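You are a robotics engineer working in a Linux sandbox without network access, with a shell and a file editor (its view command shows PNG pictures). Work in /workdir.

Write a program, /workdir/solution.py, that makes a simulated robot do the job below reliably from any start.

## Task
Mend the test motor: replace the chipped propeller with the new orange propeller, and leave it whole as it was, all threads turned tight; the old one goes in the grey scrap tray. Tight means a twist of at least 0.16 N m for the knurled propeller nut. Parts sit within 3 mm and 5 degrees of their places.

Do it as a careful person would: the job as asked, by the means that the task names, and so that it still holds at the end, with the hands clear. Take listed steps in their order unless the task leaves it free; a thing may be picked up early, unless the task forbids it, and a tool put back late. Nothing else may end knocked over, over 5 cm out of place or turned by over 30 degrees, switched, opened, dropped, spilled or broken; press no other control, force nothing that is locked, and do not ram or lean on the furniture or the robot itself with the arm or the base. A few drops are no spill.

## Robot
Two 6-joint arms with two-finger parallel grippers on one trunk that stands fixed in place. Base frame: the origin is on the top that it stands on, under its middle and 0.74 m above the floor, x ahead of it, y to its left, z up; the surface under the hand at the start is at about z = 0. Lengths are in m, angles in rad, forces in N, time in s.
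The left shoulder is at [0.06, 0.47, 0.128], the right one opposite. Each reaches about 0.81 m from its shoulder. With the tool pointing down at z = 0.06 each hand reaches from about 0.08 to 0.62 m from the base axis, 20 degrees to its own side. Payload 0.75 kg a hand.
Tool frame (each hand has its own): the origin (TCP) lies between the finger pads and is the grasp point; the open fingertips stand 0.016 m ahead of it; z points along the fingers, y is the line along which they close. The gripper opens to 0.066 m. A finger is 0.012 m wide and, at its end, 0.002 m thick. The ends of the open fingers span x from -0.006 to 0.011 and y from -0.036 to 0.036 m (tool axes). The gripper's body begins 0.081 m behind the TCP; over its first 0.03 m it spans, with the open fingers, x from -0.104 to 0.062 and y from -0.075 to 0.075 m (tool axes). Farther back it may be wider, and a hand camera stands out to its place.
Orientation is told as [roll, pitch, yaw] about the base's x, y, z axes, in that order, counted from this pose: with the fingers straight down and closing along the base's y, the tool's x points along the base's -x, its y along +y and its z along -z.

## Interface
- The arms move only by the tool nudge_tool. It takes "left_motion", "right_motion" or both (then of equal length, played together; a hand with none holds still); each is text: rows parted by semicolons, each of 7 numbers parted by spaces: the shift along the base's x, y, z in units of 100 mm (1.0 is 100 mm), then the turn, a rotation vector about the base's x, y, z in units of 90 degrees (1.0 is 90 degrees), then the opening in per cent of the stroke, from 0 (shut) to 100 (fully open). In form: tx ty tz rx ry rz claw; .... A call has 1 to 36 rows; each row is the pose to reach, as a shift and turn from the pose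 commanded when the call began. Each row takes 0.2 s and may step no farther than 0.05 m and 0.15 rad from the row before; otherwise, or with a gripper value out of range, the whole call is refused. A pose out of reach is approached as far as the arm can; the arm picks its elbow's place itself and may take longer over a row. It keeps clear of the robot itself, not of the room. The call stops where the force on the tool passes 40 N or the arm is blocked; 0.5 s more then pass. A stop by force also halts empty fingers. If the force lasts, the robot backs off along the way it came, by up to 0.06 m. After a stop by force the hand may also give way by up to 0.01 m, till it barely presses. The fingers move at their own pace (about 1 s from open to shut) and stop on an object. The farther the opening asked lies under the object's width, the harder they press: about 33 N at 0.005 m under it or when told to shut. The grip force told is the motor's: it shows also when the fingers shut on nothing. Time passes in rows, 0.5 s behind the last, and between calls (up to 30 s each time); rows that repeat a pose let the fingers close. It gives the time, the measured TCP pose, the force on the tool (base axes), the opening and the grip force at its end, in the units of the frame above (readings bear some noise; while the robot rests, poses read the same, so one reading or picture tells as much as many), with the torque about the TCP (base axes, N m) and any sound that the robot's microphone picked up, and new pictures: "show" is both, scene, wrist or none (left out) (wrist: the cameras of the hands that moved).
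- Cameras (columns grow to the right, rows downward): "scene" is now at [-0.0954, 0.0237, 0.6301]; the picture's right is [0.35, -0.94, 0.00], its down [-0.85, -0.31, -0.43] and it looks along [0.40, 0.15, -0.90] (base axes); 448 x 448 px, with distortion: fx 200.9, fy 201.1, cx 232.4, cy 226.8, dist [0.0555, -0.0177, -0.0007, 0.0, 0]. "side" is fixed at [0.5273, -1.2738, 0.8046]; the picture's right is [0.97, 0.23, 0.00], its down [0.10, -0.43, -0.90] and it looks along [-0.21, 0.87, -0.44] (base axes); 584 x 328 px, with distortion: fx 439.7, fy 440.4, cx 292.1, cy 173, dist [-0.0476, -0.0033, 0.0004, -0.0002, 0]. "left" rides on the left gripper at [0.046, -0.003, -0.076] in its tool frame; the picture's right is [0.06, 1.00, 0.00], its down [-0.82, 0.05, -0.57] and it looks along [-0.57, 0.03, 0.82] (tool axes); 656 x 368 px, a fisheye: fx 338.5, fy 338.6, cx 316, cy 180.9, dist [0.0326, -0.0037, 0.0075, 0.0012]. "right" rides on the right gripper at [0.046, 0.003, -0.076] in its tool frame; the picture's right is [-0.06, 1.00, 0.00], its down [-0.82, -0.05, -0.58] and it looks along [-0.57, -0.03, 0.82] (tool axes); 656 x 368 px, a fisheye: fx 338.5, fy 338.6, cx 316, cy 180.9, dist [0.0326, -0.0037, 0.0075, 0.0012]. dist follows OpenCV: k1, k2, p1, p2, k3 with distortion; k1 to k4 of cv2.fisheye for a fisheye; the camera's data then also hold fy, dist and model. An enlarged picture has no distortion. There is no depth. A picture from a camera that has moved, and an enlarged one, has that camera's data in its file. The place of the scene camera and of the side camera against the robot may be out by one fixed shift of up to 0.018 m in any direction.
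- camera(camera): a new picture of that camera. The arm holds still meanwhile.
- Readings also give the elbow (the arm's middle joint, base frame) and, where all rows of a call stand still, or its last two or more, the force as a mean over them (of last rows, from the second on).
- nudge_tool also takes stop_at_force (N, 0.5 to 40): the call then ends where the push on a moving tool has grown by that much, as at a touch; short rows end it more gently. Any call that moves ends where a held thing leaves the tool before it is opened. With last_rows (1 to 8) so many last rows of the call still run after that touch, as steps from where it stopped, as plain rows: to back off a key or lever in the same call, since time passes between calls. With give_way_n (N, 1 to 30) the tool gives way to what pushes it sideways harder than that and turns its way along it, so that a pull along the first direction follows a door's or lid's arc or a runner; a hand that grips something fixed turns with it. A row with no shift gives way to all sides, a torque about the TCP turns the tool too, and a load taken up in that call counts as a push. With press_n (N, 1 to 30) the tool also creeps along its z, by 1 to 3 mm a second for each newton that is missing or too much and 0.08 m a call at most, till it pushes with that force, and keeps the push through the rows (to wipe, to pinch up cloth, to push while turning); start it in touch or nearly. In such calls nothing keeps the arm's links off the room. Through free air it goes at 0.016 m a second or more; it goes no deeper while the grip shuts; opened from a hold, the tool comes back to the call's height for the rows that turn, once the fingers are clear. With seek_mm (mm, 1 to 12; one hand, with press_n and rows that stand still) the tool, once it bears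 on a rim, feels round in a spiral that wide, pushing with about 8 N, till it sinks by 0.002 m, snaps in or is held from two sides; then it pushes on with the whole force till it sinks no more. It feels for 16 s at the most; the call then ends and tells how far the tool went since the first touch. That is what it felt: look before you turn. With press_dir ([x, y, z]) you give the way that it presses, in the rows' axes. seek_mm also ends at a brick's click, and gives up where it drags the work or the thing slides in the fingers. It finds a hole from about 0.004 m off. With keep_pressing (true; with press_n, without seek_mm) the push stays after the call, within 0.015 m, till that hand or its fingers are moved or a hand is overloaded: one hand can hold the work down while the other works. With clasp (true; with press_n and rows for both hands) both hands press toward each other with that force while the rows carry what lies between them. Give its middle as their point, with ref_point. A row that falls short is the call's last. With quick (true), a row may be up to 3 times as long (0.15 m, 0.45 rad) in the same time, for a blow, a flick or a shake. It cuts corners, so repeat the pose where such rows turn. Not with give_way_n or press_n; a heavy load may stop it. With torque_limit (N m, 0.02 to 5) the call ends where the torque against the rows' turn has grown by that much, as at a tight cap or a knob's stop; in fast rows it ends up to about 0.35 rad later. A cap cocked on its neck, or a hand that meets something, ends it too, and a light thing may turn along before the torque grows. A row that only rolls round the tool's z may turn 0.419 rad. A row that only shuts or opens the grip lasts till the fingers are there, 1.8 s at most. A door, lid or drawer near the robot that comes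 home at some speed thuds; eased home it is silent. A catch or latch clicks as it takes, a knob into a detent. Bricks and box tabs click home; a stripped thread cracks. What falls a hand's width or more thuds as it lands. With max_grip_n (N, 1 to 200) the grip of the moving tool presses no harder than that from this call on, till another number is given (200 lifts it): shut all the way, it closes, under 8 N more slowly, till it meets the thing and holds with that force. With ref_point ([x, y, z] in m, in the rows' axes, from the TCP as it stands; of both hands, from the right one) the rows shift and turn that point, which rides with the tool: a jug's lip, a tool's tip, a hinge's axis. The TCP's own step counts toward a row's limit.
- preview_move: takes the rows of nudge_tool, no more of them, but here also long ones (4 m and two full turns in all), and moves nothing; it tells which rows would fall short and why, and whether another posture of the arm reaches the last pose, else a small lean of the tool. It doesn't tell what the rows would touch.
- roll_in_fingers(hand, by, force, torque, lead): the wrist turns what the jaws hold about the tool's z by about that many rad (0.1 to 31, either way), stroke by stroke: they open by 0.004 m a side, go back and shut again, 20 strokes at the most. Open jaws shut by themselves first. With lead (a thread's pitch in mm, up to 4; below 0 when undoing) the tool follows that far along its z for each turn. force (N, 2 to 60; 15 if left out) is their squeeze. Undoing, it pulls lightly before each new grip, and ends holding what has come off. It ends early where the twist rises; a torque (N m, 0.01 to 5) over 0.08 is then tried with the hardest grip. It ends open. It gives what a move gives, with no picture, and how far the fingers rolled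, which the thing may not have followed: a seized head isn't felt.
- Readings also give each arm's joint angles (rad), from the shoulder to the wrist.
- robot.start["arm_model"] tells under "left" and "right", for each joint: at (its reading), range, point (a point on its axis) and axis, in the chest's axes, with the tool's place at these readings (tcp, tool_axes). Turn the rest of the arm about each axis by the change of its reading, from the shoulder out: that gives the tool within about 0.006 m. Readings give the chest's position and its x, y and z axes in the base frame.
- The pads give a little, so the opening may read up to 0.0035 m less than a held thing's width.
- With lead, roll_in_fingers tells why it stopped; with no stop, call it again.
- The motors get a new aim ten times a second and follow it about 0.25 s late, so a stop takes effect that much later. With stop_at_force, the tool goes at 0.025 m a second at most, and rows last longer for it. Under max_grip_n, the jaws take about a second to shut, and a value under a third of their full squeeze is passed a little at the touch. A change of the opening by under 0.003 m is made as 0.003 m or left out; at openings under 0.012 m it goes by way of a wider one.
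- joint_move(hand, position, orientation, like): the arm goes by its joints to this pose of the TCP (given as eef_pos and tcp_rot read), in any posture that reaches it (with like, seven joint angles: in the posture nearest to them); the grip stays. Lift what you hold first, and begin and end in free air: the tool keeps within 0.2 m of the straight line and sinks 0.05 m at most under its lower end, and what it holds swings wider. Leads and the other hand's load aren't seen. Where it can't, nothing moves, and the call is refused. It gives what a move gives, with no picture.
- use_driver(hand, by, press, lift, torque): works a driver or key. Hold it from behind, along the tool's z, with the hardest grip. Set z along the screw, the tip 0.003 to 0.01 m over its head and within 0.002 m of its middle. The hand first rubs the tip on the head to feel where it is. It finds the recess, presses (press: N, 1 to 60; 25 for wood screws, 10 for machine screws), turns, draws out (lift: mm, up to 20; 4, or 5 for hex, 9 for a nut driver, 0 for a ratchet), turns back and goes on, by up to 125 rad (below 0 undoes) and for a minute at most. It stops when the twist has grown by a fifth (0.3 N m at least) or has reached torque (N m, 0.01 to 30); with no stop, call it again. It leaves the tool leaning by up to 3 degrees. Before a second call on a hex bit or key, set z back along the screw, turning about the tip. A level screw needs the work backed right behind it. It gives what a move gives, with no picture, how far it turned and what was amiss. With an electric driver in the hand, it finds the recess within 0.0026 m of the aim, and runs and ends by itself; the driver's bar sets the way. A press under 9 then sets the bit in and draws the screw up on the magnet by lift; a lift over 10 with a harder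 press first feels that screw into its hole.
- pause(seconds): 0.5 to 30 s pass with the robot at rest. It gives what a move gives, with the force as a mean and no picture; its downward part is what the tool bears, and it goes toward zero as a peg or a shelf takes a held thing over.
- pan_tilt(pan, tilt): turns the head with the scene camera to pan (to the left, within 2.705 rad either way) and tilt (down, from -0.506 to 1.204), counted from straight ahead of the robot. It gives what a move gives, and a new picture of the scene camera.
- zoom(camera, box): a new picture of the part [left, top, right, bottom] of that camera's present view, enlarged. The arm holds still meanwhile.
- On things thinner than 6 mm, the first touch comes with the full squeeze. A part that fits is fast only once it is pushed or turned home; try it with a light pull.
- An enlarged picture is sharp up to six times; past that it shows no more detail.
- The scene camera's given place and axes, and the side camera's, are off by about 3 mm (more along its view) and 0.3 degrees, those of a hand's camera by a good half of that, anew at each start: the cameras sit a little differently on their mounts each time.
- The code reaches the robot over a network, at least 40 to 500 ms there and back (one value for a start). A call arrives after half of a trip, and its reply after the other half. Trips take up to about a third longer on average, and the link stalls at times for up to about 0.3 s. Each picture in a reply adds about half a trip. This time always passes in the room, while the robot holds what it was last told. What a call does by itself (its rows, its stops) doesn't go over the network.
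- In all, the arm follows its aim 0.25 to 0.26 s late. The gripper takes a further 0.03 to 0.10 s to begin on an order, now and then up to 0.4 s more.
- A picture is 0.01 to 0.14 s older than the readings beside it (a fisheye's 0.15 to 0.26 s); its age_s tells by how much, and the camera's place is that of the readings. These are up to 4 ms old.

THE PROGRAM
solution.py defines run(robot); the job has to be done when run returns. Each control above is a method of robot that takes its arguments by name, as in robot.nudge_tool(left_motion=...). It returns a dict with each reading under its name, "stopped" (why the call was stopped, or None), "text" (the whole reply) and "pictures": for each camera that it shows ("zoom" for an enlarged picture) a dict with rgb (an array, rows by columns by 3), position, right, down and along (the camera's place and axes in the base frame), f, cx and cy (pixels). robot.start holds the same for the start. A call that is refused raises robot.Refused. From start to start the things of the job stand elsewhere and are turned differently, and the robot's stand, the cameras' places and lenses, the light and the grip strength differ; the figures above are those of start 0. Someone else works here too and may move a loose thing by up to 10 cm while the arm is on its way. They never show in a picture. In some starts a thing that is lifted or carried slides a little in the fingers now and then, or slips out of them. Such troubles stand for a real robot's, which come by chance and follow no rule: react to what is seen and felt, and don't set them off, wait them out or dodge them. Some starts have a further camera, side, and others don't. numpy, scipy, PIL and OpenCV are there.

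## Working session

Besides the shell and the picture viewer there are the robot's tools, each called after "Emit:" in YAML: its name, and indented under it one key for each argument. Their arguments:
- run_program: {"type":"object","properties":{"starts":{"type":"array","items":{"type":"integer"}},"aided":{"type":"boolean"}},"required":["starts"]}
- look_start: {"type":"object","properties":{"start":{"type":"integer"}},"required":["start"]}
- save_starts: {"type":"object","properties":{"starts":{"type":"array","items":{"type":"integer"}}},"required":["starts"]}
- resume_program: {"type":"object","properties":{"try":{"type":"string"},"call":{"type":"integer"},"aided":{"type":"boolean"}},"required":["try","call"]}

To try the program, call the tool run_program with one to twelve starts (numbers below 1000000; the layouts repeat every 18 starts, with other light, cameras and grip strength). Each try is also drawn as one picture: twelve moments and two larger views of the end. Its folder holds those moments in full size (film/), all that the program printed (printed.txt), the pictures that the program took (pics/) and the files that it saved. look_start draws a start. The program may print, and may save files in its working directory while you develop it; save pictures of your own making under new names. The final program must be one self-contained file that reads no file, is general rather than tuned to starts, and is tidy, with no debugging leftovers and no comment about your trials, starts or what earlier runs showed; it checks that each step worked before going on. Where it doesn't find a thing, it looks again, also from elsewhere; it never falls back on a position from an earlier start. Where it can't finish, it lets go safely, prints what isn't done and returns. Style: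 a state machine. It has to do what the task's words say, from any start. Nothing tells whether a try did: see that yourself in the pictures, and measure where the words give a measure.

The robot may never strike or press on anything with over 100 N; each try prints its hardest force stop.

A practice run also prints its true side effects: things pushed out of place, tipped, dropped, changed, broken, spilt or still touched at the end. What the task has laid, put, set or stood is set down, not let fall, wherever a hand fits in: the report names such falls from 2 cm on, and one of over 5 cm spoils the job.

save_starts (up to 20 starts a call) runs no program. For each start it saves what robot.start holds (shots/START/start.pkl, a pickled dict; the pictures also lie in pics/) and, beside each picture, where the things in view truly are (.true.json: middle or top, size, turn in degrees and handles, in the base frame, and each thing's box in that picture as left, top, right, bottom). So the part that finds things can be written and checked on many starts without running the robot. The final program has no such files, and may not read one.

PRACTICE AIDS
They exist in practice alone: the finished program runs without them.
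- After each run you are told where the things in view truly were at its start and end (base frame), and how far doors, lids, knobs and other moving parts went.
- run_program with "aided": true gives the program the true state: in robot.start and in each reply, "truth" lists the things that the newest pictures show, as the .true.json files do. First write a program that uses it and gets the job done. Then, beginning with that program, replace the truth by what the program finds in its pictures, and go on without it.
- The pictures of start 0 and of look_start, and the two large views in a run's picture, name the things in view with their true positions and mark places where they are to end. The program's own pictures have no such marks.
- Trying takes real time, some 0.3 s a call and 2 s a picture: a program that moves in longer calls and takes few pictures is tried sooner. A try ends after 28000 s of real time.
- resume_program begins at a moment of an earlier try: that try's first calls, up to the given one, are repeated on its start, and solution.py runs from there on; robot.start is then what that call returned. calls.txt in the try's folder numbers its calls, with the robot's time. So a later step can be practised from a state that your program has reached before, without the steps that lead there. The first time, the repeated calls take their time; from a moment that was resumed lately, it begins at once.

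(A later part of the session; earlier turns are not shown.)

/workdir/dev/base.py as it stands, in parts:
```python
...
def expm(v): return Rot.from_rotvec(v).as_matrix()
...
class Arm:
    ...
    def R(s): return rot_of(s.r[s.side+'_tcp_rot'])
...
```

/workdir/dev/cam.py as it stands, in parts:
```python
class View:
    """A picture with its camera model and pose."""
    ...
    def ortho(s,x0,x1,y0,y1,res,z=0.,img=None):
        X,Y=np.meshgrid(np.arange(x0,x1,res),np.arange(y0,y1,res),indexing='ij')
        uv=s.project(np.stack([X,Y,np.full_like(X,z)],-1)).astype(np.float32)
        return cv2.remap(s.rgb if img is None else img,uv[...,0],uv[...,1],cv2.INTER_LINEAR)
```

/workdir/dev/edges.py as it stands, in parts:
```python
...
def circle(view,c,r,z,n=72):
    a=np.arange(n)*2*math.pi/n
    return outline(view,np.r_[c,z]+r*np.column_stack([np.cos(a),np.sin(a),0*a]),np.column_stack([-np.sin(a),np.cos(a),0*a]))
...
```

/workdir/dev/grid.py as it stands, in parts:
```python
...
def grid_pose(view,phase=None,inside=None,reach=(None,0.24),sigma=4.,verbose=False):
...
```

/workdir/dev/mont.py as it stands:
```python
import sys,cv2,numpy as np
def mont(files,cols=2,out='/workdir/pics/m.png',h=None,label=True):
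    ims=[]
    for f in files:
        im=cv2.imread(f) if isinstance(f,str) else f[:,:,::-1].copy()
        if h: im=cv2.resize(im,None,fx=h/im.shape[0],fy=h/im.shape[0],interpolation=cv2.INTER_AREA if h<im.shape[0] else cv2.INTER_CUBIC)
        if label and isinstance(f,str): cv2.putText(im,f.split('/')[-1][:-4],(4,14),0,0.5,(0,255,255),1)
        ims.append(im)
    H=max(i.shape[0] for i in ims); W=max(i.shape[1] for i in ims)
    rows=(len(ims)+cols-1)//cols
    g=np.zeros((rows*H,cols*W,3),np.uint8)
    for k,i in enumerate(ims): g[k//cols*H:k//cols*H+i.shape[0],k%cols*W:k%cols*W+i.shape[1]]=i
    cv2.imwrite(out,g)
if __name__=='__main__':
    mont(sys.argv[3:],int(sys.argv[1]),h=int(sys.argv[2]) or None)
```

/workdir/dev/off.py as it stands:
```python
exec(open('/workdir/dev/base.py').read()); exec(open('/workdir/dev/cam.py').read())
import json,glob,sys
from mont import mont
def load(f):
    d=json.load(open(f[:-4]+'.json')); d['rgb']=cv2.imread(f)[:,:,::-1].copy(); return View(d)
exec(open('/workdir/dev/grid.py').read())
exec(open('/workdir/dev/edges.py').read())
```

Emit:
resume_program:
  try: "016_start0"
  call: 125
  aided: true

```text
start 0: the program ran to its end; ended at 506 s after 164 calls; force stops 2, the hardest at 48 N; side effects: ms chipped is still touched; picture: runs/018_start0/film.png
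truly, at the start (base frame, m): motor test stand middle [0.325, 0.084, 0.061], turned -130.0 degrees; orange propeller middle [0.293, 0.359, 0.006], turned -160.0 degrees; white spinner cone middle [0.325, 0.084, 0.115], turned -130.0 degrees; chipped propeller middle [0.331, 0.092, 0.083], turned -130.0 degrees; scrap top [0.219, -0.121, 0.004], turned -94.0 degrees; grey scrap tray middle [0.219, -0.121, 0.011], turned -94.0 degrees; yellow supply lead middle [0.266, -0.25, 0.003]; leaflet middle [0.573, 0.118, 0.133], turned -95.0 degrees; yellow plug middle [0.305, -0.29, 0.006], turned -90.0 degrees; white plug middle [0.325, -0.343, 0.006], turned -90.0 degrees
truly, at the end (base frame, m): motor test stand middle [0.323, 0.086, 0.061], turned -130.0 degrees; orange propeller middle [0.293, 0.359, 0.006], turned -160.0 degrees; thick washer middle [0.255, 0.244, 0.004], turned 127.0 degrees; knurled propeller nut middle [0.326, 0.243, 0.007], turned 108.0 degrees; white spinner cone middle [0.396, 0.246, 0.024], turned -58.0 degrees; chipped propeller middle [0.332, 0.086, 0.146], turned -172.0 degrees; scrap top [0.219, -0.121, 0.004], turned -94.0 degrees; leaflet middle [0.573, 0.118, 0.133], turned -95.0 degrees; grey scrap tray middle [0.219, -0.121, 0.011], turned -94.0 degrees; white lead middle [0.229, -0.395, 0.002]; white plug middle [0.325, -0.343, 0.006], turned -90.0 degrees; yellow plug middle [0.305, -0.29, 0.006], turned -90.0 degrees; yellow supply lead middle [0.266, -0.25, 0.003]; white plug middle [0.325, -0.447, 0.006], turned -90.0 degrees; red plug middle [0.328, -0.493, 0.006], turned -90.0 degrees; purple hard-case pack middle [0.422, -0.625, 0.028], turned -90.0 degrees
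-2.] [-0.3 -0.8  3.7] 0.046 [ 0.6 -0.8  1.2]
      [-0.1  0.2 -5.6] [11.  7. -2.] [ 0.3 -0.3  3.8] 0.046 [ 0.4 -0.6  1. ]
      [-0.1  0.4  0. ] [6. 3. 0.] [ 0.6 -0.2  3.7] 0.046 [ 0.3 -0.2  1. ]
  fix h2 [15.7  1.8  3. ] [-0.59  3.33  4.38] 234 0.97 3.2 tcp [0.3402 0.0814 0.1009] rpy [-0.3 -0.2  9.5]
grip           t=482.6 p=[0.3242 0.08   0.0958] rpy=[-0.004 -0.061  0.089] F=[-1.8, 0.7, 5.1] T=[0.1, 0.04, 0.01] w=0.0241 g=12.4 stop=None
  fix h3 [15.3  1.6  3.2] [-0.55  3.3   4.42] 212 0.95 3.3 tcp [0.3395 0.0816 0.099 ] rpy [-0.4 -0.2  9.5]
      [ 0.  0. 61.] [ 6.  4. -9.] [-1.8  0.7  5.1] 0.0241 [ 0.6 -0.6  3.1]
      [ 0.1 -0.1 60.9] [ 4.  3. -9.] [-2.9  4.5 -2.8] 0.0241 [ 0.7 -0.7  7. ]
      [ 0.   0.1 56. ] [-0. -1. -2.] [-4.2  6.5 -2.8] 0.0241 [ 0.7 -0.6  6.1]
      [ 0.2  0.  53.9] [-4. -3. -2.] [-3.   4.5 -4. ] 0.0241 [ 0.9 -0.6  8. ]
      [ 0.2  0.  53.6] [-4. -3. -2.] [-1.6  0.5 -4.1] 0.0241 [ 1.  -0.6 11.7]
      [ 0.2 -0.2 51.5] [-8. -6. -2.] [-0.9  1.2 -5.7] 0.0241 [ 1.2 -0.8 13.6]
      [-0.4  0.  48.1] [-11.  -6.  -2.] [-2.6  3.3 -4.3] 0.0241 [ 0.7 -0.8 14.2]
      [-0.2  0.  45.9] [-12.  -8.  -2.] [ 2.6 -5.  -0.2] 0.0241 [ 0.6 -0.8 16. ]
      [-0.1 -0.1 45.6] [-12.  -8.  -4.] [ 1.  -0.8 -5.5] 0.0241 [ 0.6 -0.9 19.7]
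      [ 0.1 -0.2 45.2] [-12.  -7.   3.] [ 2.7 -3.5 -4.5] 0.0241 [ 0.7 -1.  23.3]
      [-0.2 -0.1 42.5] [-14.  -8.   3.] [ 1.9 -3.2 -6.7] 0.0241 [ 0.5 -1.1 24.6]
      [-0.2 -0.1 40. ] [-12.  -7.   1.] [ 3.  -2.9 -6.6] 0.0241 [ 0.4 -1.2 26.1]
      [-0.6  0.  32.9] [-2.  2.  1.] [ 5.2 -7.1 -3.5] 0.0241 [-0.2 -1.1 23. ]
      [-0.2 -0.3 29.9] [-4.  0.  1.] [ 1.3 -2.4 -6.3] 0.0241 [-0.2 -1.4 24. ]
      [-0.1 -0.5 26.9] [-6. -0.  1.] [ 1.8 -2.2 -6.9] 0.0241 [-0.2 -1.8 25. ]
      [-0.5 -0.2 22. ] [-4. -0. -0.] [ 0.2 -0.6 -5.5] 0.0241 [-0.7 -1.9 24.1]
      [-0.4 -0.2 19.2] [-6. -1. -0.] [ 1.1 -2.  -5.6] 0.0241 [-1.  -2.  25.3]
      [ 0.3  0.4 15.1] [-6. -1. -0.] [ 1.9 -2.7 -5.7] 0.0241 [-0.5 -1.6 25.2]
      [ 0.3  0.9 10.9] [ 2.  3. -0.] [ 0.9 -0.7 -6.1] 0.0241 [-0.3 -0.8 25. ]
      [0.4 0.4 7.7] [ 0.  2. -2.] [ 1.2 -1.5 -6.2] 0.0241 [-0.  -0.7 25.8]
      [0.6 0.1 3.7] [ 0.  2. -2.] [ 0.1 -1.2 -5.2] 0.0241 [ 0.5 -0.7 25.8]
      [ 0.1  0.6 -0.9] [ 4.  3. -1.] [-0.9 -0.8 -6.3] 0.0241 [ 0.4 -0.1 24.9]
   TRUE [('motor test s', [0.323, 0.086, 0.061], -130.0, 0), ('chipped prop', [0.332, 0.086, 0.145], -172.0, 0)]
  fix hubheld [14.5  0.8  3. ] [-0.6   3.42  3.72] 244 0.95 3.2 tcp [0.3386 0.0802 0.1607] rpy [-0.3 -0.   8.4]
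```

```bash
cd /workdir; cut -c1-200 runs/018_start0/printed.txt | head -128 | sed 's/  */ /g'; ls runs/018_start0/pics/*.png | xargs -n1 basename | tr '\n' ' '
```

```text
 fix nutgrip [15.6 3.5 2.8] [-0.66 3.46 3.89] 238 0.96 3.4 tcp [0.3386 0.0838 0.1316] rpy [ -0.2 -1.1 -54.8]
 [ 0. 0. 28.4] [ 17. 8. -44.] [-1.9 2.1 0.4] 0.0253 [ 0.9 -1.5 15. ]
 [ 0.1 0. 25.3] [ 13. 5. -46.] [-1.4 2.7 -5.4] 0.0253 [ 1. -1.5 15.9]
 [ 0.3 -0.1 20.8] [ 7. 4. -32.] [-2.8 4.4 -4.4] 0.0253 [ 1.3 -1.6 15.4]
 [-0.4 0.5 15.4] [ 9. 4. -18.] [-4.4 6.5 -3.6] 0.0253 [ 0.8 -1.1 14. ]
 [-0.2 -0.1 12.3] [ 4. 1. -15.] [-3. 4.8 -5.2] 0.0253 [ 0.7 -1.3 14.9]
 [-0.2 -0.4 10.4] [ 2. 2. -11.] [-2.1 3.3 -4.7] 0.0253 [ 0.6 -1.7 17. ]
 [ 0. -0.1 7.8] [ 1. 1. -6.] [-2.5 4.6 -5.2] 0.0253 [ 0.6 -1.7 18.4]
 [-0.7 0.6 1.3] [ 3. 2. -3.] [-2.1 5.3 -5.4] 0.0253 [-0.1 -1. 15.9]
 [-0.5 0.3 1. ] [ 1. 1. -1.] [-1. 1.9 -4.7] 0.0253 [-0.4 -0.9 16.9]
 [-0.3 -0.1 0.9] [ 0. -1. -1.] [-0.8 3.4 -4.5] 0.0253 [-0.5 -1.1 17.7]
 [-0.3 0.1 0.6] [ 0. -1. -1.] [-0.3 0.3 -3.5] 0.0253 [-0.7 -1. 18.3]
 TRUE [('motor test s', [0.323, 0.086, 0.061], -129.0, 0), ('knurled prop', [0.323, 0.086, 0.14], 98.0, 1)]
 fix nutheld [15.6 3.6 2.7] [-0.68 3.48 3.81] 244 0.95 3.5 tcp [0.3389 0.0838 0.1593] rpy [ -0.1 -0. -57.3]
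 fix a [13.5 0.7 3.4] [-1.7 3.24 4.26] 296 0.98 3.9 tcp [0.3376 0.2374 0.1615] rpy [ -0.7 -0.9 -57. ]
 fix b [14.5 3.2 3.8] [-1.25 2.79 5.57] 240 0.98 3.2 tcp [0.342 0.2423 0.0462] rpy [ 0.6 0.1 -56. ]
 [ -2. -2.3 -36.2] [ -7. 8. -22.] [-5.7 5.7 -0.5] 0.025 [ 2.8 -2.5 3.4]
 [ -1.6 -1.9 -33.9] [ -9. 2. -19.] [-3.3 3.1 2.1] 0.025 [ 1.8 -3.7 1.7]
 [ -1.9 1.1 -30.9] [ -4. 5. -11.] [-1.7 1.1 3.8] 0.025 [ 0.3 -2.1 0.7]
 [ -1.2 1.5 -27.7] [-1. 8. -7.] [ 1.3 -0.9 4.2] 0.025 [-0.3 -0.9 -0.1]
 [ -0.3 0.9 -23.8] [ 1. 9. -7.] [-0.1 -0.1 4.3] 0.025 [-0.3 -0.5 -0.2]
 [ 0.6 0.3 -19.4] [ 1. 5. -6.] [ 0.2 -0.2 4.5] 0.025 [ 0.4 -0.5 0.2]
 [ 0.4 0.7 -16.8] [ 1. 6. -6.] [-0.1 -1.7 7.6] 0.025 [ 0.6 0.1 -1.2]
 [ 0.2 0.8 -15.5] [6. 3. 7.] [-2.9 0.3 13.8] 0.0252 [ 0.6 0.7 -3.9]
 [ -0.3 1.4 -13.3] [12. 6. 8.] [-3.2 -0.2 14.2] 0.025 [ 0.3 1.8 -5.7]
 [ -0.7 1.4 -10.3] [10. 8. 1.] [-4.5 0.9 17.2] 0.0246 [-0.4 2.8 -6.7]
 [ -0.7 1.4 -10.1] [8. 9. 2.] [-1.2 -1.6 29.4] 0.0248 [ -0.9 3.7 -10.5]
 STOP stopped (left hand): the force on the tool passed its limit at 43 N (the readings are from after the stop); the commanded pose is now the measured one
 touch [0.3409 0.2388 0.0203] [-0.9 -0.7 5.2]
 fix nutrel [14.9 3.8 4.3] [-1.13 2.78 5.84] 184 0.95 3.0 tcp [0.3426 0.2389 0.0211] rpy [ 0.4 -1. -57.3]
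 TRUE [('knurled prop', [0.326, 0.243, 0.007], 108.0, 0)]
 fix nutpark [14.2 2.5 2.5] [-1.27 3.13 5.28] 302 0.96 3.8 tcp [0.3386 0.2379 0.0678] rpy [ -0.4 0.4 -58.1]
 fix c [13.6 0.5 3.6] [-1.68 3.22 4.19] 346 0.99 4.1 tcp [0.3391 0.2384 0.1725] rpy [ -0.4 -0.5 -58.2]
 fix washer [15.5 0.1 2.6] [-0.49 3.58 3.86] 318 0.97 3.9 tcp [0.3418 0.0799 0.1446] rpy [ 1.9 0. 22.9]
 [ -2.3 1.1 -33.6] [-30. -13. 3.] [ 8. -11.1 1. ] 0.0457 [-1. 0.3 21.7]
 [ -0.7 -0.2 -28.4] [-21. -4. 5.] [ 8.4 -11.6 2.1] 0.0457 [-1. -0.2 20.9]
 [ -0. -0.6 -22.9] [-15. -1. 7.] [ 7.7 -11.2 0.4] 0.0457 [-0.8 -0.7 20.4]
 [ 0.1 0. -17.9] [-7. 4. -0.] [ 6.8 -11.8 1.9] 0.0457 [-0.7 -0.5 19.4]
 [ 0.5 -0.7 -12.9] [-5. 5. -0.] [ 6.4 -11. 1.3] 0.0457 [-0.3 -1.1 18.4]
 [ 0.9 0.5 -10. ] [ 6. 7. -0.] [ 5.5 -9.2 1.8] 0.0457 [ 0.5 -0.4 15.3]
 [ 0.9 0. -5.1] [11. 9. -0.] [ 5.1 -8.7 1. ] 0.0457 [ 1.1 -0.5 14.2]
 [ 0.8 0. -3.9] [11. 9. -0.] [ 1.6 -5.3 0.8] 0.0457 [ 1.6 -0.5 10.3]
 [-0.5 -0.6 -3.5] [15. 10. -0.] [-1.5 2.2 -0.3] 0.0457 [ 0.9 -1. 6.7]
 [-0.8 0. -3.5] [17. 11. -0.] [ 0.9 -1.7 2.6] 0.0457 [ 0.2 -0.8 3.2]
 [-0.7 0.1 -1.9] [15. 8. -0.] [ 0.4 -0.7 2.9] 0.0457 [-0.3 -0.7 1.3]
 [-0.6 -0.3 -0.8] [12. 7. -0.] [ 1.1 -0.2 3.5] 0.0457 [-0.7 -1. 0.5]
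 [-0. -0.1 2.1] [8. 3. 2.] [-1.5 2.6 0.9] 0.0457 [-0.5 -0.9 2.6]
 fix w2 [15.7 1.3 3.1] [-0.61 3.32 4.3 ] 292 0.99 3.6 tcp [0.3397 0.0823 0.1094] rpy [-0.7 -0.2 23.4]
grip t=415.1 p=[0.3222 0.0796 0.1047] rpy=[-0.019 -0.059 0.339] F=[-3.4, 4.2, 0.7] T=[-0.37, -0.09, -0.01] w=0.0236 g=12.3 stop=None
 fix w3 [15.7 1.1 3.2] [-0.54 3.36 4.33] 268 0.98 3.7 tcp [0.3379 0.0807 0.1079] rpy [-0.4 -0.1 23.7]
 [ 0. 0. 52.1] [ 5. 3. -13.] [-3.4 4.2 0.7] 0.0236 [1.3 0.5 4.2]
 [ 0.1 0.3 50.4] [ 2. 2. -4.] [-3.8 4.5 -3. ] 0.0236 [1.4 0.8 6.5]
 [ 0. 0.2 48.1] [-0. -0. -2.] [-3.7 3.8 -4.6] 0.0236 [1.4 0.9 8.2]
 [ 0.2 0. 45.9] [-1. -5. 0.] [ 1.6 -4.1 -0.9] 0.0221 [ 1.6 0.8 10. ]
 [-0.2 -0.2 44.9] [-0. -7. 0.] [-1. 0.7 -5.9] 0.0221 [ 1.3 0.6 13. ]
 [-0.3 -0.3 42.8] [-4. -8. 0.] [ 0. -0.9 -6.2] 0.0221 [ 1.1 0.4 14.9]
 [-0.2 -0.3 40.4] [-5. -9. 0.] [ 0. -1. -6.3] 0.0221 [ 1. 0.2 16.5]
 [-0.2 -0.3 37.9] [-11. -4. 3.] [-0.9 0.1 -6. ] 0.0221 [ 0.8 -0.1 18. ]
 [-0.5 -0.3 35.4] [-14. -4. 0.] [ 0.9 -1. -5.6] 0.0221 [ 0.4 -0.3 19.5]
 [-0.3 -0.2 33.3] [-14. -6. -2.] [ 1. -0.5 -5.7] 0.0221 [ 0.2 -0.4 21.4]
 [-0.4 -0.2 32.1] [-14. -6. -4.] [ 3.3 -3.3 -7.4] 0.0221 [-0.1 -0.5 24.2]
 [-0.4 -0.3 29.4] [-12. -4. -4.] [ 3.9 -5.7 -6.6] 0.0221 [-0.4 -0.8 25.5]
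 [-0.3 -0.4 26.1] [-12. -4. -4.] [ 1.5 -2.9 -6.7] 0.0221 [-0.5 -1.1 26.2]
 [-0.3 -0.2 21.8] [-12. -4. -6.] [ 1.5 -2.5 -6.4] 0.0221 [-0.8 -1.1 25.9]
 [ 0. -0.2 16.7] [-1. 0. 0.] [ 2.1 -3.4 -5.1] 0.0221 [-0.7 -1.3 24.8]
 [ 0. -0.4 13.6] [-3. -0. 0.] [ 0.6 -0.6 -5.1] 0.0221 [-0.7 -1.6 25.7]
 [-0.1 0.1 8.9] [-3. -0. -2.] [ 0.7 -1.7 -5.7] 0.0221 [-0.8 -1.4 25. ]
 [-0.5 0.3 5. ] [-1. 0. -2.] [ 0.6 -0.9 -5.6] 0.0221 [-1.2 -1.1 25.1]
 [-0.4 0.2 1.9] [-3. -0. -2.] [ 1.5 -1.3 -5.4] 0.0221 [-1.5 -1. 26. ]
 [ 0.5 0.1 -0.5] [-3. -0. -1.] [ 0.7 -1. -5.3] 0.0221 [-0.9 -1. 25.4]
 TRUE [('motor test s', [0.323, 0.086, 0.061], -130.0, 0), ('thick washer', [0.322, 0.086, 0.145], -154.0, 1), ('chipped prop', [0.333, 0.088, 0.083], -171.0, 0)]
 fix washerheld [14.7 0.3 2.8] [-0.59 3.45 3.7 ] 300 0.97 3.9 tcp [0.3364 0.0798 0.1601] rpy [ 0.1 0.1 22.4]
 fix a [12.9 1.8 3. ] [-1.05 3.39 4.39] 278 0.97 3.7 tcp [0.2686 0.2423 0.1612] rpy [ 0.2 -0.4 -56.6]
 fix b [14.9 4. 3.6] [-0.53 2.7 5.88] 166 0.96 3.0 tcp [0.2718 0.2432 0.0375] rpy [ 0.8 0.5 -55.9]
 [ -1.8 -3.2 -27.5] [-16. 6. -24.] [-2.5 3.2 1.5] 0.0221 [ 2.7 -3.3 4.1]
 [ -1.7 -0.9 -26.2] [ -9. 9. -19.] [-2.2 3.1 2.6] 0.0221 [ 1.5 -3.2 1.4]
 [ -2.1 1.5 -23.8] [ -5. 12. -16.] [-0.7 0.3 4.5] 0.0221 [-0.1 -1.4 -0.2]
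 [ -0.3 2.1 -20.5] [ 5. 7. -9.] [ 0.2 -0.9 4.2] 0.0221 [ 0.2 0.3 -0.9]
 [ 0.1 0.4 -16.2] [ 5. 8. -7.] [ 0.1 -1.2 4.7] 0.0221 [ 0.4 0.1 -0.6]
 [ 0.4 0. -12.3] [ 4. 4. -2.] [ 1.1 -1.1 5.2] 0.0221 [ 0.8 -0. -0.7]
 [ 0.6 -0.3 -10.3] [ 0. 2. -2.] [-4.6 2.3 16.3] 0.0221 [ 1.3 -0.3 -2.7]
 [ 0.6 -0.3 -10.3] [ 0. 2. -2.] [-7. 6.6 29.9] 0.0221 [ 1.7 -0.5 -6.7]
 STOP stopped (left hand): the force on the tool passed its limit at 48 N (the readings are from after the stop); the commanded pose is now the measured one
 touch [0.2695 0.2403 0.0204] [ 1.8 -0.9 7.8]
 fix washerrel [15.4 4.5 3.8] [-0.46 2.65 6.03] 164 0.88 2.7 tcp [0.2713 0.2413 0.0206] rpy [ -0. -0.3 -57. ]
 TRUE [('thick washer', [0.255, 0.244, 0.004], 127.0, 0)]
 fix washerpark [14. 3.1 2.9] [-0.65 2.98 5.49] 274 0.95 3.6 tcp [0.2679 0.2381 0.0685] rpy [ -0.1 0.4 -57.9]
 fix c [13. 1.4 3.1] [-1.11 3.44 4.19] 324 0.98 3.8 tcp [0.2687 0.2389 0.1719] rpy [ -0.6 -0.5 -58.6]
 fix hub [15.1 1. 3.1] [-0.65 3.45 3.86] 258 0.95 3.4 tcp [0.3416 0.0796 0.1457] rpy [1. 0.1 8.9]
 [ -2.1 1.4 -44.7] [-17. -5. 2.] [ 8.4 -12.3 1.2] 0.046 [-0.7 0.3 21.9]
 [ -0.6 0.1 -39.5] [-14. 3. 2.] [ 7.7 -11.9 1.6] 0.046 [-0.7 0. 21.1]
 [ -0. -0.6 -35. ] [-7. 6. 3.] [ 6.7 -11.8 0.8] 0.046 [-0.5 -0.6 19.6]
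 [ -0.2 -0.1 -31.8] [-2. 9. 4.] [ 6.6 -9.2 1.7] 0.046 [-0.7 -0.5 16.8]
 [ 1.7 -0.1 -25.7] [2. 4. 3.] [ 5.7 -9.9 1. ] 0.046 [ 1. -0.6 16.9]
 [ 0.3 0.4 -23.4] [10. 9. 2.] [ 4.7 -8.3 2. ] 0.046 [ 0.7 -0.2 13.2]
 [ -0.3 0.4 -22. ] [13. 7. -1.] [ 3.4 -5. 3.4] 0.046 [0.3 0.1 8.6]
 [ 0.4 -0.7 -16.2] [15. 7. -2.] [ 3.6 -5.3 2.8] 0.046 [ 0.8 -0.8 8.4]
 [ -0.2 -0.1 -15.7] [18. 12. -2.] [ 0. -0.9 2.2] 0.046 [ 0.4 -0.6 2.9]
 [ 0.1 -0.2 -11.4] [11. 7. -2.] [-0.3 -0.8 3.7] 0.046 [ 0.6 -0.8 1.2]
 [-0.1 0.2 -5.6] [11. 7. -2.] [ 0.3 -0.3 3.8] 0.046 [ 0.4 -0.6 1. ]
 [-0.1 0.4 0. ] [6. 3. 0.] [ 0.6 -0.2 3.7] 0.046 [ 0.3 -0.2 1. ]
 fix h2 [15.7 1.8 3. ] [-0.59 3.33 4.38] 234 0.97 3.2 tcp [0.3402 0.0814 0.1009] rpy [-0.3 -0.2 9.5]
grip t=482.6 p=[0.3242 0.08 0.0958] rpy=[-0.004 -0.061 0.089] F=[-1.8, 0.7, 5.1] T=[0.1, 0.04, 0.01] w=0.0241 g=12.4 stop=None
 fix h3 [15.3 1.6 3.2] [-0.55 3.3 4.42] 212 0.95 3.3 tcp [0.3395 0.0816 0.099 ] rpy [-0.4 -0.2 9.5]
 [ 0. 0. 61.] [ 6. 4. -9.] [-1.8 0.7 5.1] 0.0241 [ 0.6 -0.6 3.1]
 [ 0.1 -0.1 60.9] [ 4. 3. -9.] [-2.9 4.5 -2.8] 0.0241 [ 0.7 -0.7 7. ]
 [ 0. 0.1 56. ] [-0. -1. -2.] [-4.2 6.5 -2.8] 0.0241 [ 0.7 -0.6 6.1]
 [ 0.2 0. 53.9] [-4. -3. -2.] [-3. 4.5 -4. ] 0.0241 [ 0.9 -0.6 8. ]
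 [ 0.2 0. 53.6] [-4. -3. -2.] [-1.6 0.5 -4.1] 0.0241 [ 1. -0.6 11.7]
 [ 0.2 -0.2 51.5] [-8. -6. -2.] [-0.9 1.2 -5.7] 0.0241 [ 1.2 -0.8 13.6]
 [-0.4 0. 48.1] [-11. -6. -2.] [-2.6 3.3 -4.3] 0.0241 [ 0.7 -0.8 14.2]
 [-0.2 0. 45.9] [-12. -8. -2.] [ 2.6 -5. -0.2] 0.0241 [ 0.6 -0.8 16. ]
 [-0.1 -0.1 45.6] [-12. -8. -4.] [ 1. -0.8 -5.5] 0.0241 [ 0.6 -0.9 19.7]
 [ 0.1 -0.2 45.2] [-12. -7. 3.] [ 2.7 -3.5 -4.5] 0.0241 [ 0.7 -1. 23.3]
 [-0.2 -0.1 42.5] [-14. -8. 3.] [ 1.9 -3.2 -6.7] 0.0241 [ 0.5 -1.1 24.6]
 [-0.2 -0.1 40. ] [-12. -7. 1.] [ 3. -2.9 -6.6] 0.0241 [ 0.4 -1.2 26.1]
 [-0.6 0. 32.9] [-2. 2. 1.] [ 5.2 -7.1 -3.5] 0.0241 [-0.2 -1.1 23. ]
 [-0.2 -0.3 29.9] [-4. 0. 1.] [ 1.3 -2.4 -6.3] 0.0241 [-0.2 -1.4 24. ]
 [-0.1 -0.5 26.9] [-6. -0. 1.] [ 1.8 -2.2 -6.9] 0.0241 [-0.2 -1.8 25. ]
 [-0.5 -0.2 22. ] [-4. -0. -0.] [ 0.2 -0.6 -5.5] 0.0241 [-0.7 -1.9 24.1]
 [-0.4 -0.2 19.2] [-6. -1. -0.] [ 1.1 -2. -5.6] 0.0241 [-1. -2. 25.3]
 [ 0.3 0.4 15.1] [-6. -1. -0.] [ 1.9 -2.7 -5.7] 0.0241 [-0.5 -1.6 25.2]
 [ 0.3 0.9 10.9] [ 2. 3. -0.] [ 0.9 -0.7 -6.1] 0.0241 [-0.3 -0.8 25. ]
 [0.4 0.4 7.7] [ 0. 2. -2.] [ 1.2 -1.5 -6.2] 0.0241 [-0. -0.7 25.8]
 [0.6 0.1 3.7] [ 0. 2. -2.] [ 0.1 -1.2 -5.2] 0.0241 [ 0.5 -0.7 25.8]
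 [ 0.1 0.6 -0.9] [ 4. 3. -1.] [-0.9 -0.8 -6.3] 0.0241 [ 0.4 -0.1 24.9]
 TRUE [('motor test s', [0.323, 0.086, 0.061], -130.0, 0), ('chipped prop', [0.332, 0.086, 0.145], -172.0, 0)]
 fix hubheld [14.5 0.8 3. ] [-0.6 3.42 3.72] 244 0.95 3.2 tcp [0.3386 0.0802 0.1607] rpy [-0.3 -0. 8.4]
157_zoom.png 161_left.png 173_scene.png 174_left.png 175_zoom.png 178_left.png 182_left.png 196_left.png 197_scene.png 200_left.png 201_zoom.png 205_left.png 206_scene.png 207_scene.png 211_left.png 212_zoom.png 225_left.png 227_left.png 228_zoom.png 249_scene.png 250_left.png 251_zoom.png 255_left.png 259_left.png 269_left.png 270_scene.png 273_left.png 274_zoom.png 278_left.png 279_scene.png 280_scene.png 284_left.png 285_zoom.png 297_left.png 299_left.png 300_zoom.png 323_scene.png 324_left.png 325_zoom.png 
```

```bash
cd /workdir/runs/018_start0/pics; python3 /workdir/dev/mont.py 3 368 174_left.png 200_left.png 211_left.png 250_left.png 273_left.png 284_left.png 299_left.png 324_left.png 227_left.png; cp /workdir/pics/m.png /workdir/pics/m1.png;  python3 /workdir/dev/mont.py 5 390 175_zoom.png 201_zoom.png 212_zoom.png 251_zoom.png 274_zoom.png 285_zoom.png 325_zoom.png 228_zoom.png 300_zoom.png 157_zoom.png
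```

```text
(no output)
```

View /workdir/pics/m1.png

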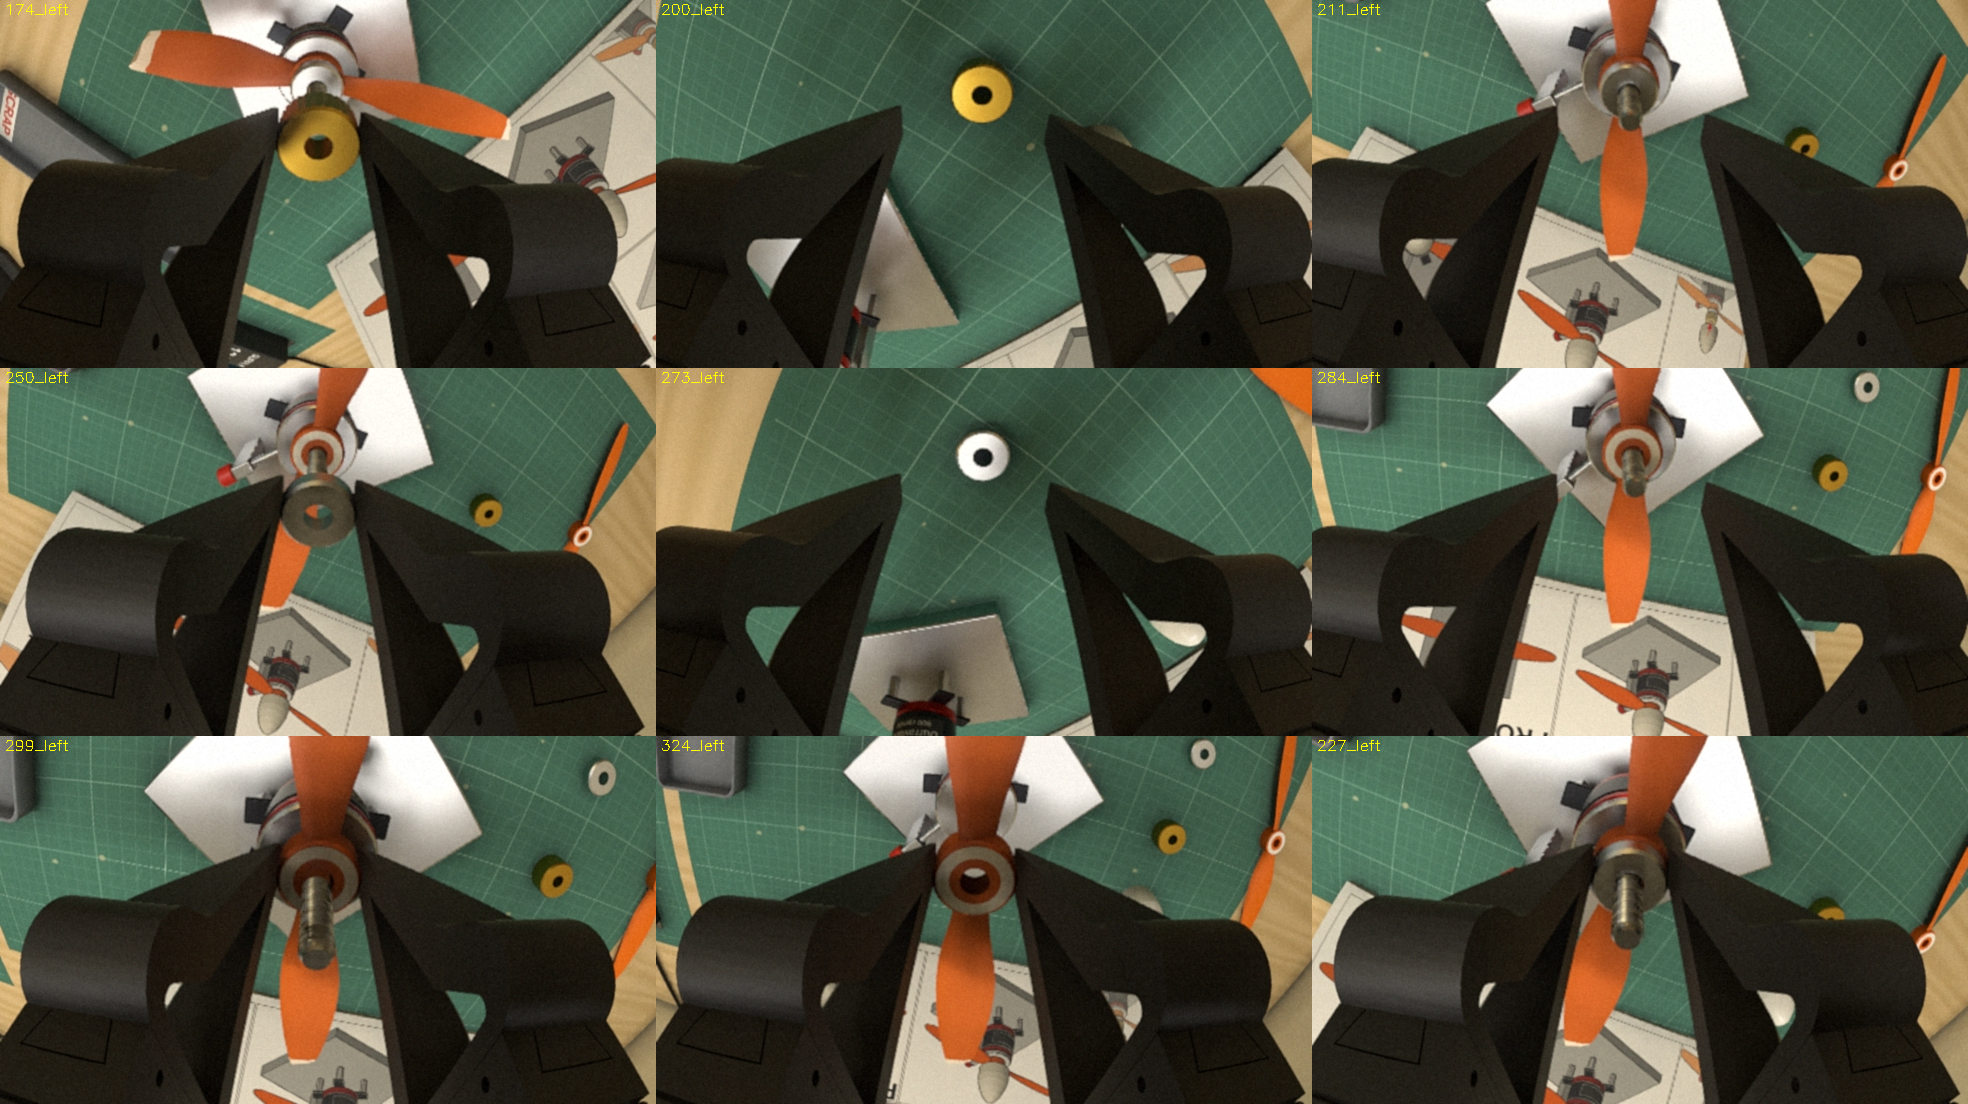

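View /workdir/pics/m.png

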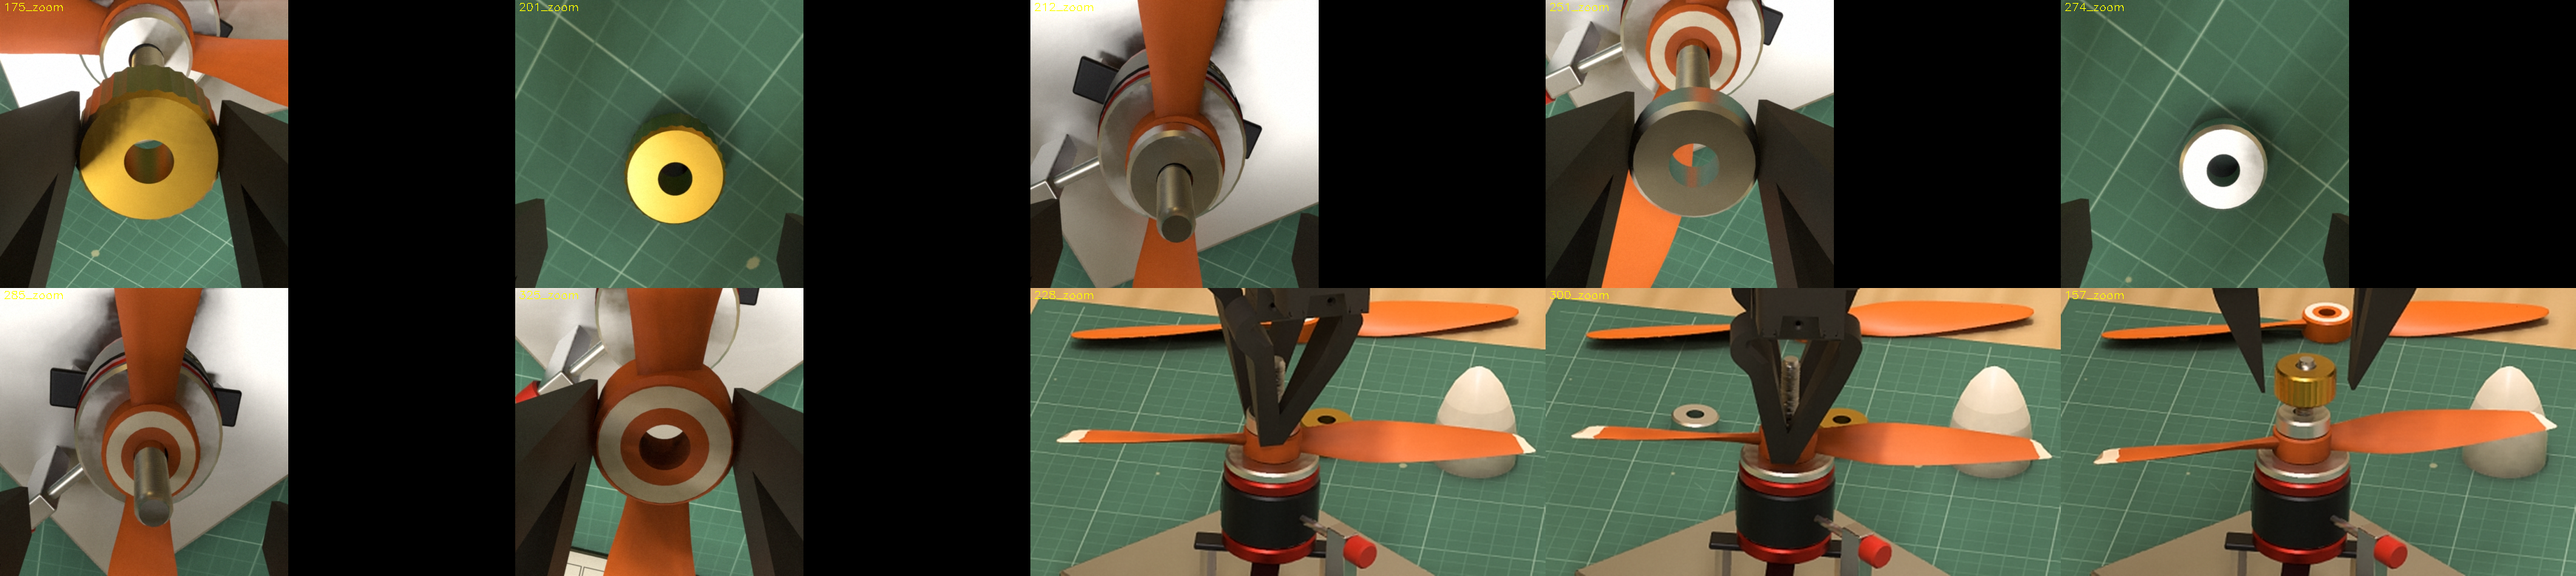

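```bash
cd /workdir/dev; cat > a6.py <<'EOF'
exec(open('off.py').read())
lg=pickle.load(open('/workdir/runs/018_start0/log.pkl','rb'))
def views(lg):
    last=None
    for t,r in lg:
        if t=='state' or not r.get('pictures'): continue
        if 'left' in r['pictures'] and 'true' in r:
            v=View(r['pictures']['left']); p0,R0=v.pos.copy(),v.R.copy(); v.pos,v.R=r['true']; last=(v.pos-p0,v.R@R0.T); yield t,v,r
        elif 'zoom' in r['pictures']:
            v=View(r['pictures']['zoom']); v.pos=v.pos+last[0]; v.R=last[1]@v.R; yield t+'_z',v,r
V={}
for t,v,r in views(lg): V[t]=v
if __name__=='__main__':
  ims=[]
  for t,c,z in (('nutpark_z',(0.3425,0.238),0.014),('washerpark_z',(0.2715,0.239),0.008),('washer_z',(0.3395,0.081),0.097),('hub_z',(0.3395,0.081),0.089),('hub_z',(0.3395,0.081),0.077),('hub_z',(0.3395,0.081),0.122)):
    v=V[t]; o=v.ortho(c[0]-0.025,c[0]+0.025,c[1]-0.025,c[1]+0.025,0.0001,z)
    for r in range(50,251,50): cv2.circle(o,(250,250),r,(255,0,255),1)
    ims.append(o)
  mont(ims,3)
EOF
python3 a6.py
```

```text
Traceback (most recent call last):
  File "/workdir/dev/a6.py", line 12, in <module>
    for t,v,r in views(lg): V[t]=v
                 ~~~~~^^^^
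  File "/workdir/dev/a6.py", line 10, in views
    v=View(r['pictures']['zoom']); v.pos=v.pos+last[0]; v.R=last[1]@v.R; yield t+'_z',v,r
                                               ~~~~^^^
TypeError: 'NoneType' object is not subscriptable
```

View /workdir/pics/m.png

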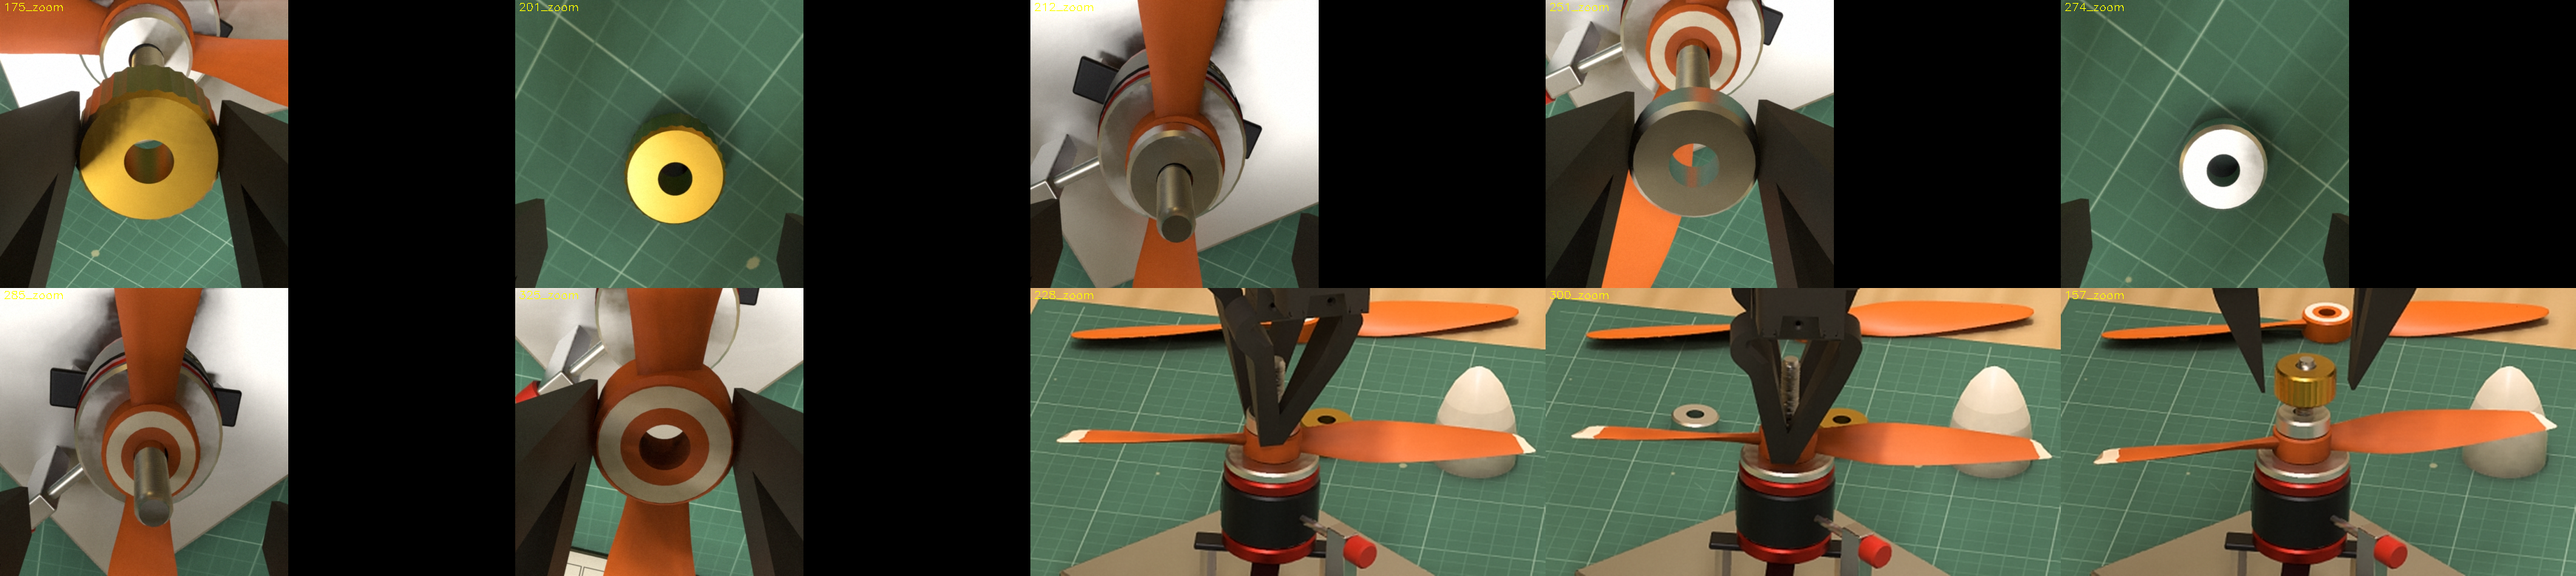

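```bash
cd /workdir/dev; cat > a6.py <<'EOF'
exec(open('off.py').read())
import os
def views(run):
    f=f'/workdir/dev/{run}.views.pkl'
    if os.path.exists(f): return pickle.load(open(f,'rb'))
    lg=pickle.load(open(f'/workdir/runs/{run}/log.pkl','rb')); out=[]
    dp=np.array([0.015,0.002,0.003]); dR=expm(np.radians([-0.6,3.3,4.3]))
    for t,r in lg:
        if t=='state' or not r.get('pictures'): continue
        if 'left' in r['pictures']:
            v=View(r['pictures']['left']); p0,R0=v.pos.copy(),v.R.copy(); v.pos=v.pos+dp; v.R=dR@v.R
            grid_pose(v,inside=lambda X,Y:Y>-0.16); last=(v.pos-p0,v.R@R0.T); out.append((t,v,r['arm']))
        elif 'zoom' in r['pictures']:
            v=View(r['pictures']['zoom']); v.pos=v.pos+last[0]; v.R=last[1]@v.R; out.append((t+'_z',v,r['arm']))
    pickle.dump(out,open(f,'wb')); return out
if __name__=='__main__':
  V={t:v for t,v,a in views('018_start0')}
  ims=[]
  for t,c,z in (('nutpark_z',(0.3425,0.238),0.014),('washerpark_z',(0.2715,0.239),0.008),('washer_z',(0.3395,0.081),0.097),('hub_z',(0.3395,0.081),0.089),('hub_z',(0.3395,0.081),0.077),('hub_z',(0.3395,0.081),0.122)):
    v=V[t]; o=v.ortho(c[0]-0.025,c[0]+0.025,c[1]-0.025,c[1]+0.025,0.0001,z)
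    for r in range(50,251,50): cv2.circle(o,(250,250),r,(255,0,255),1)
    ims.append(o)
  mont(ims,3)
EOF
python3 a6.py
```

```text
(no output)
```

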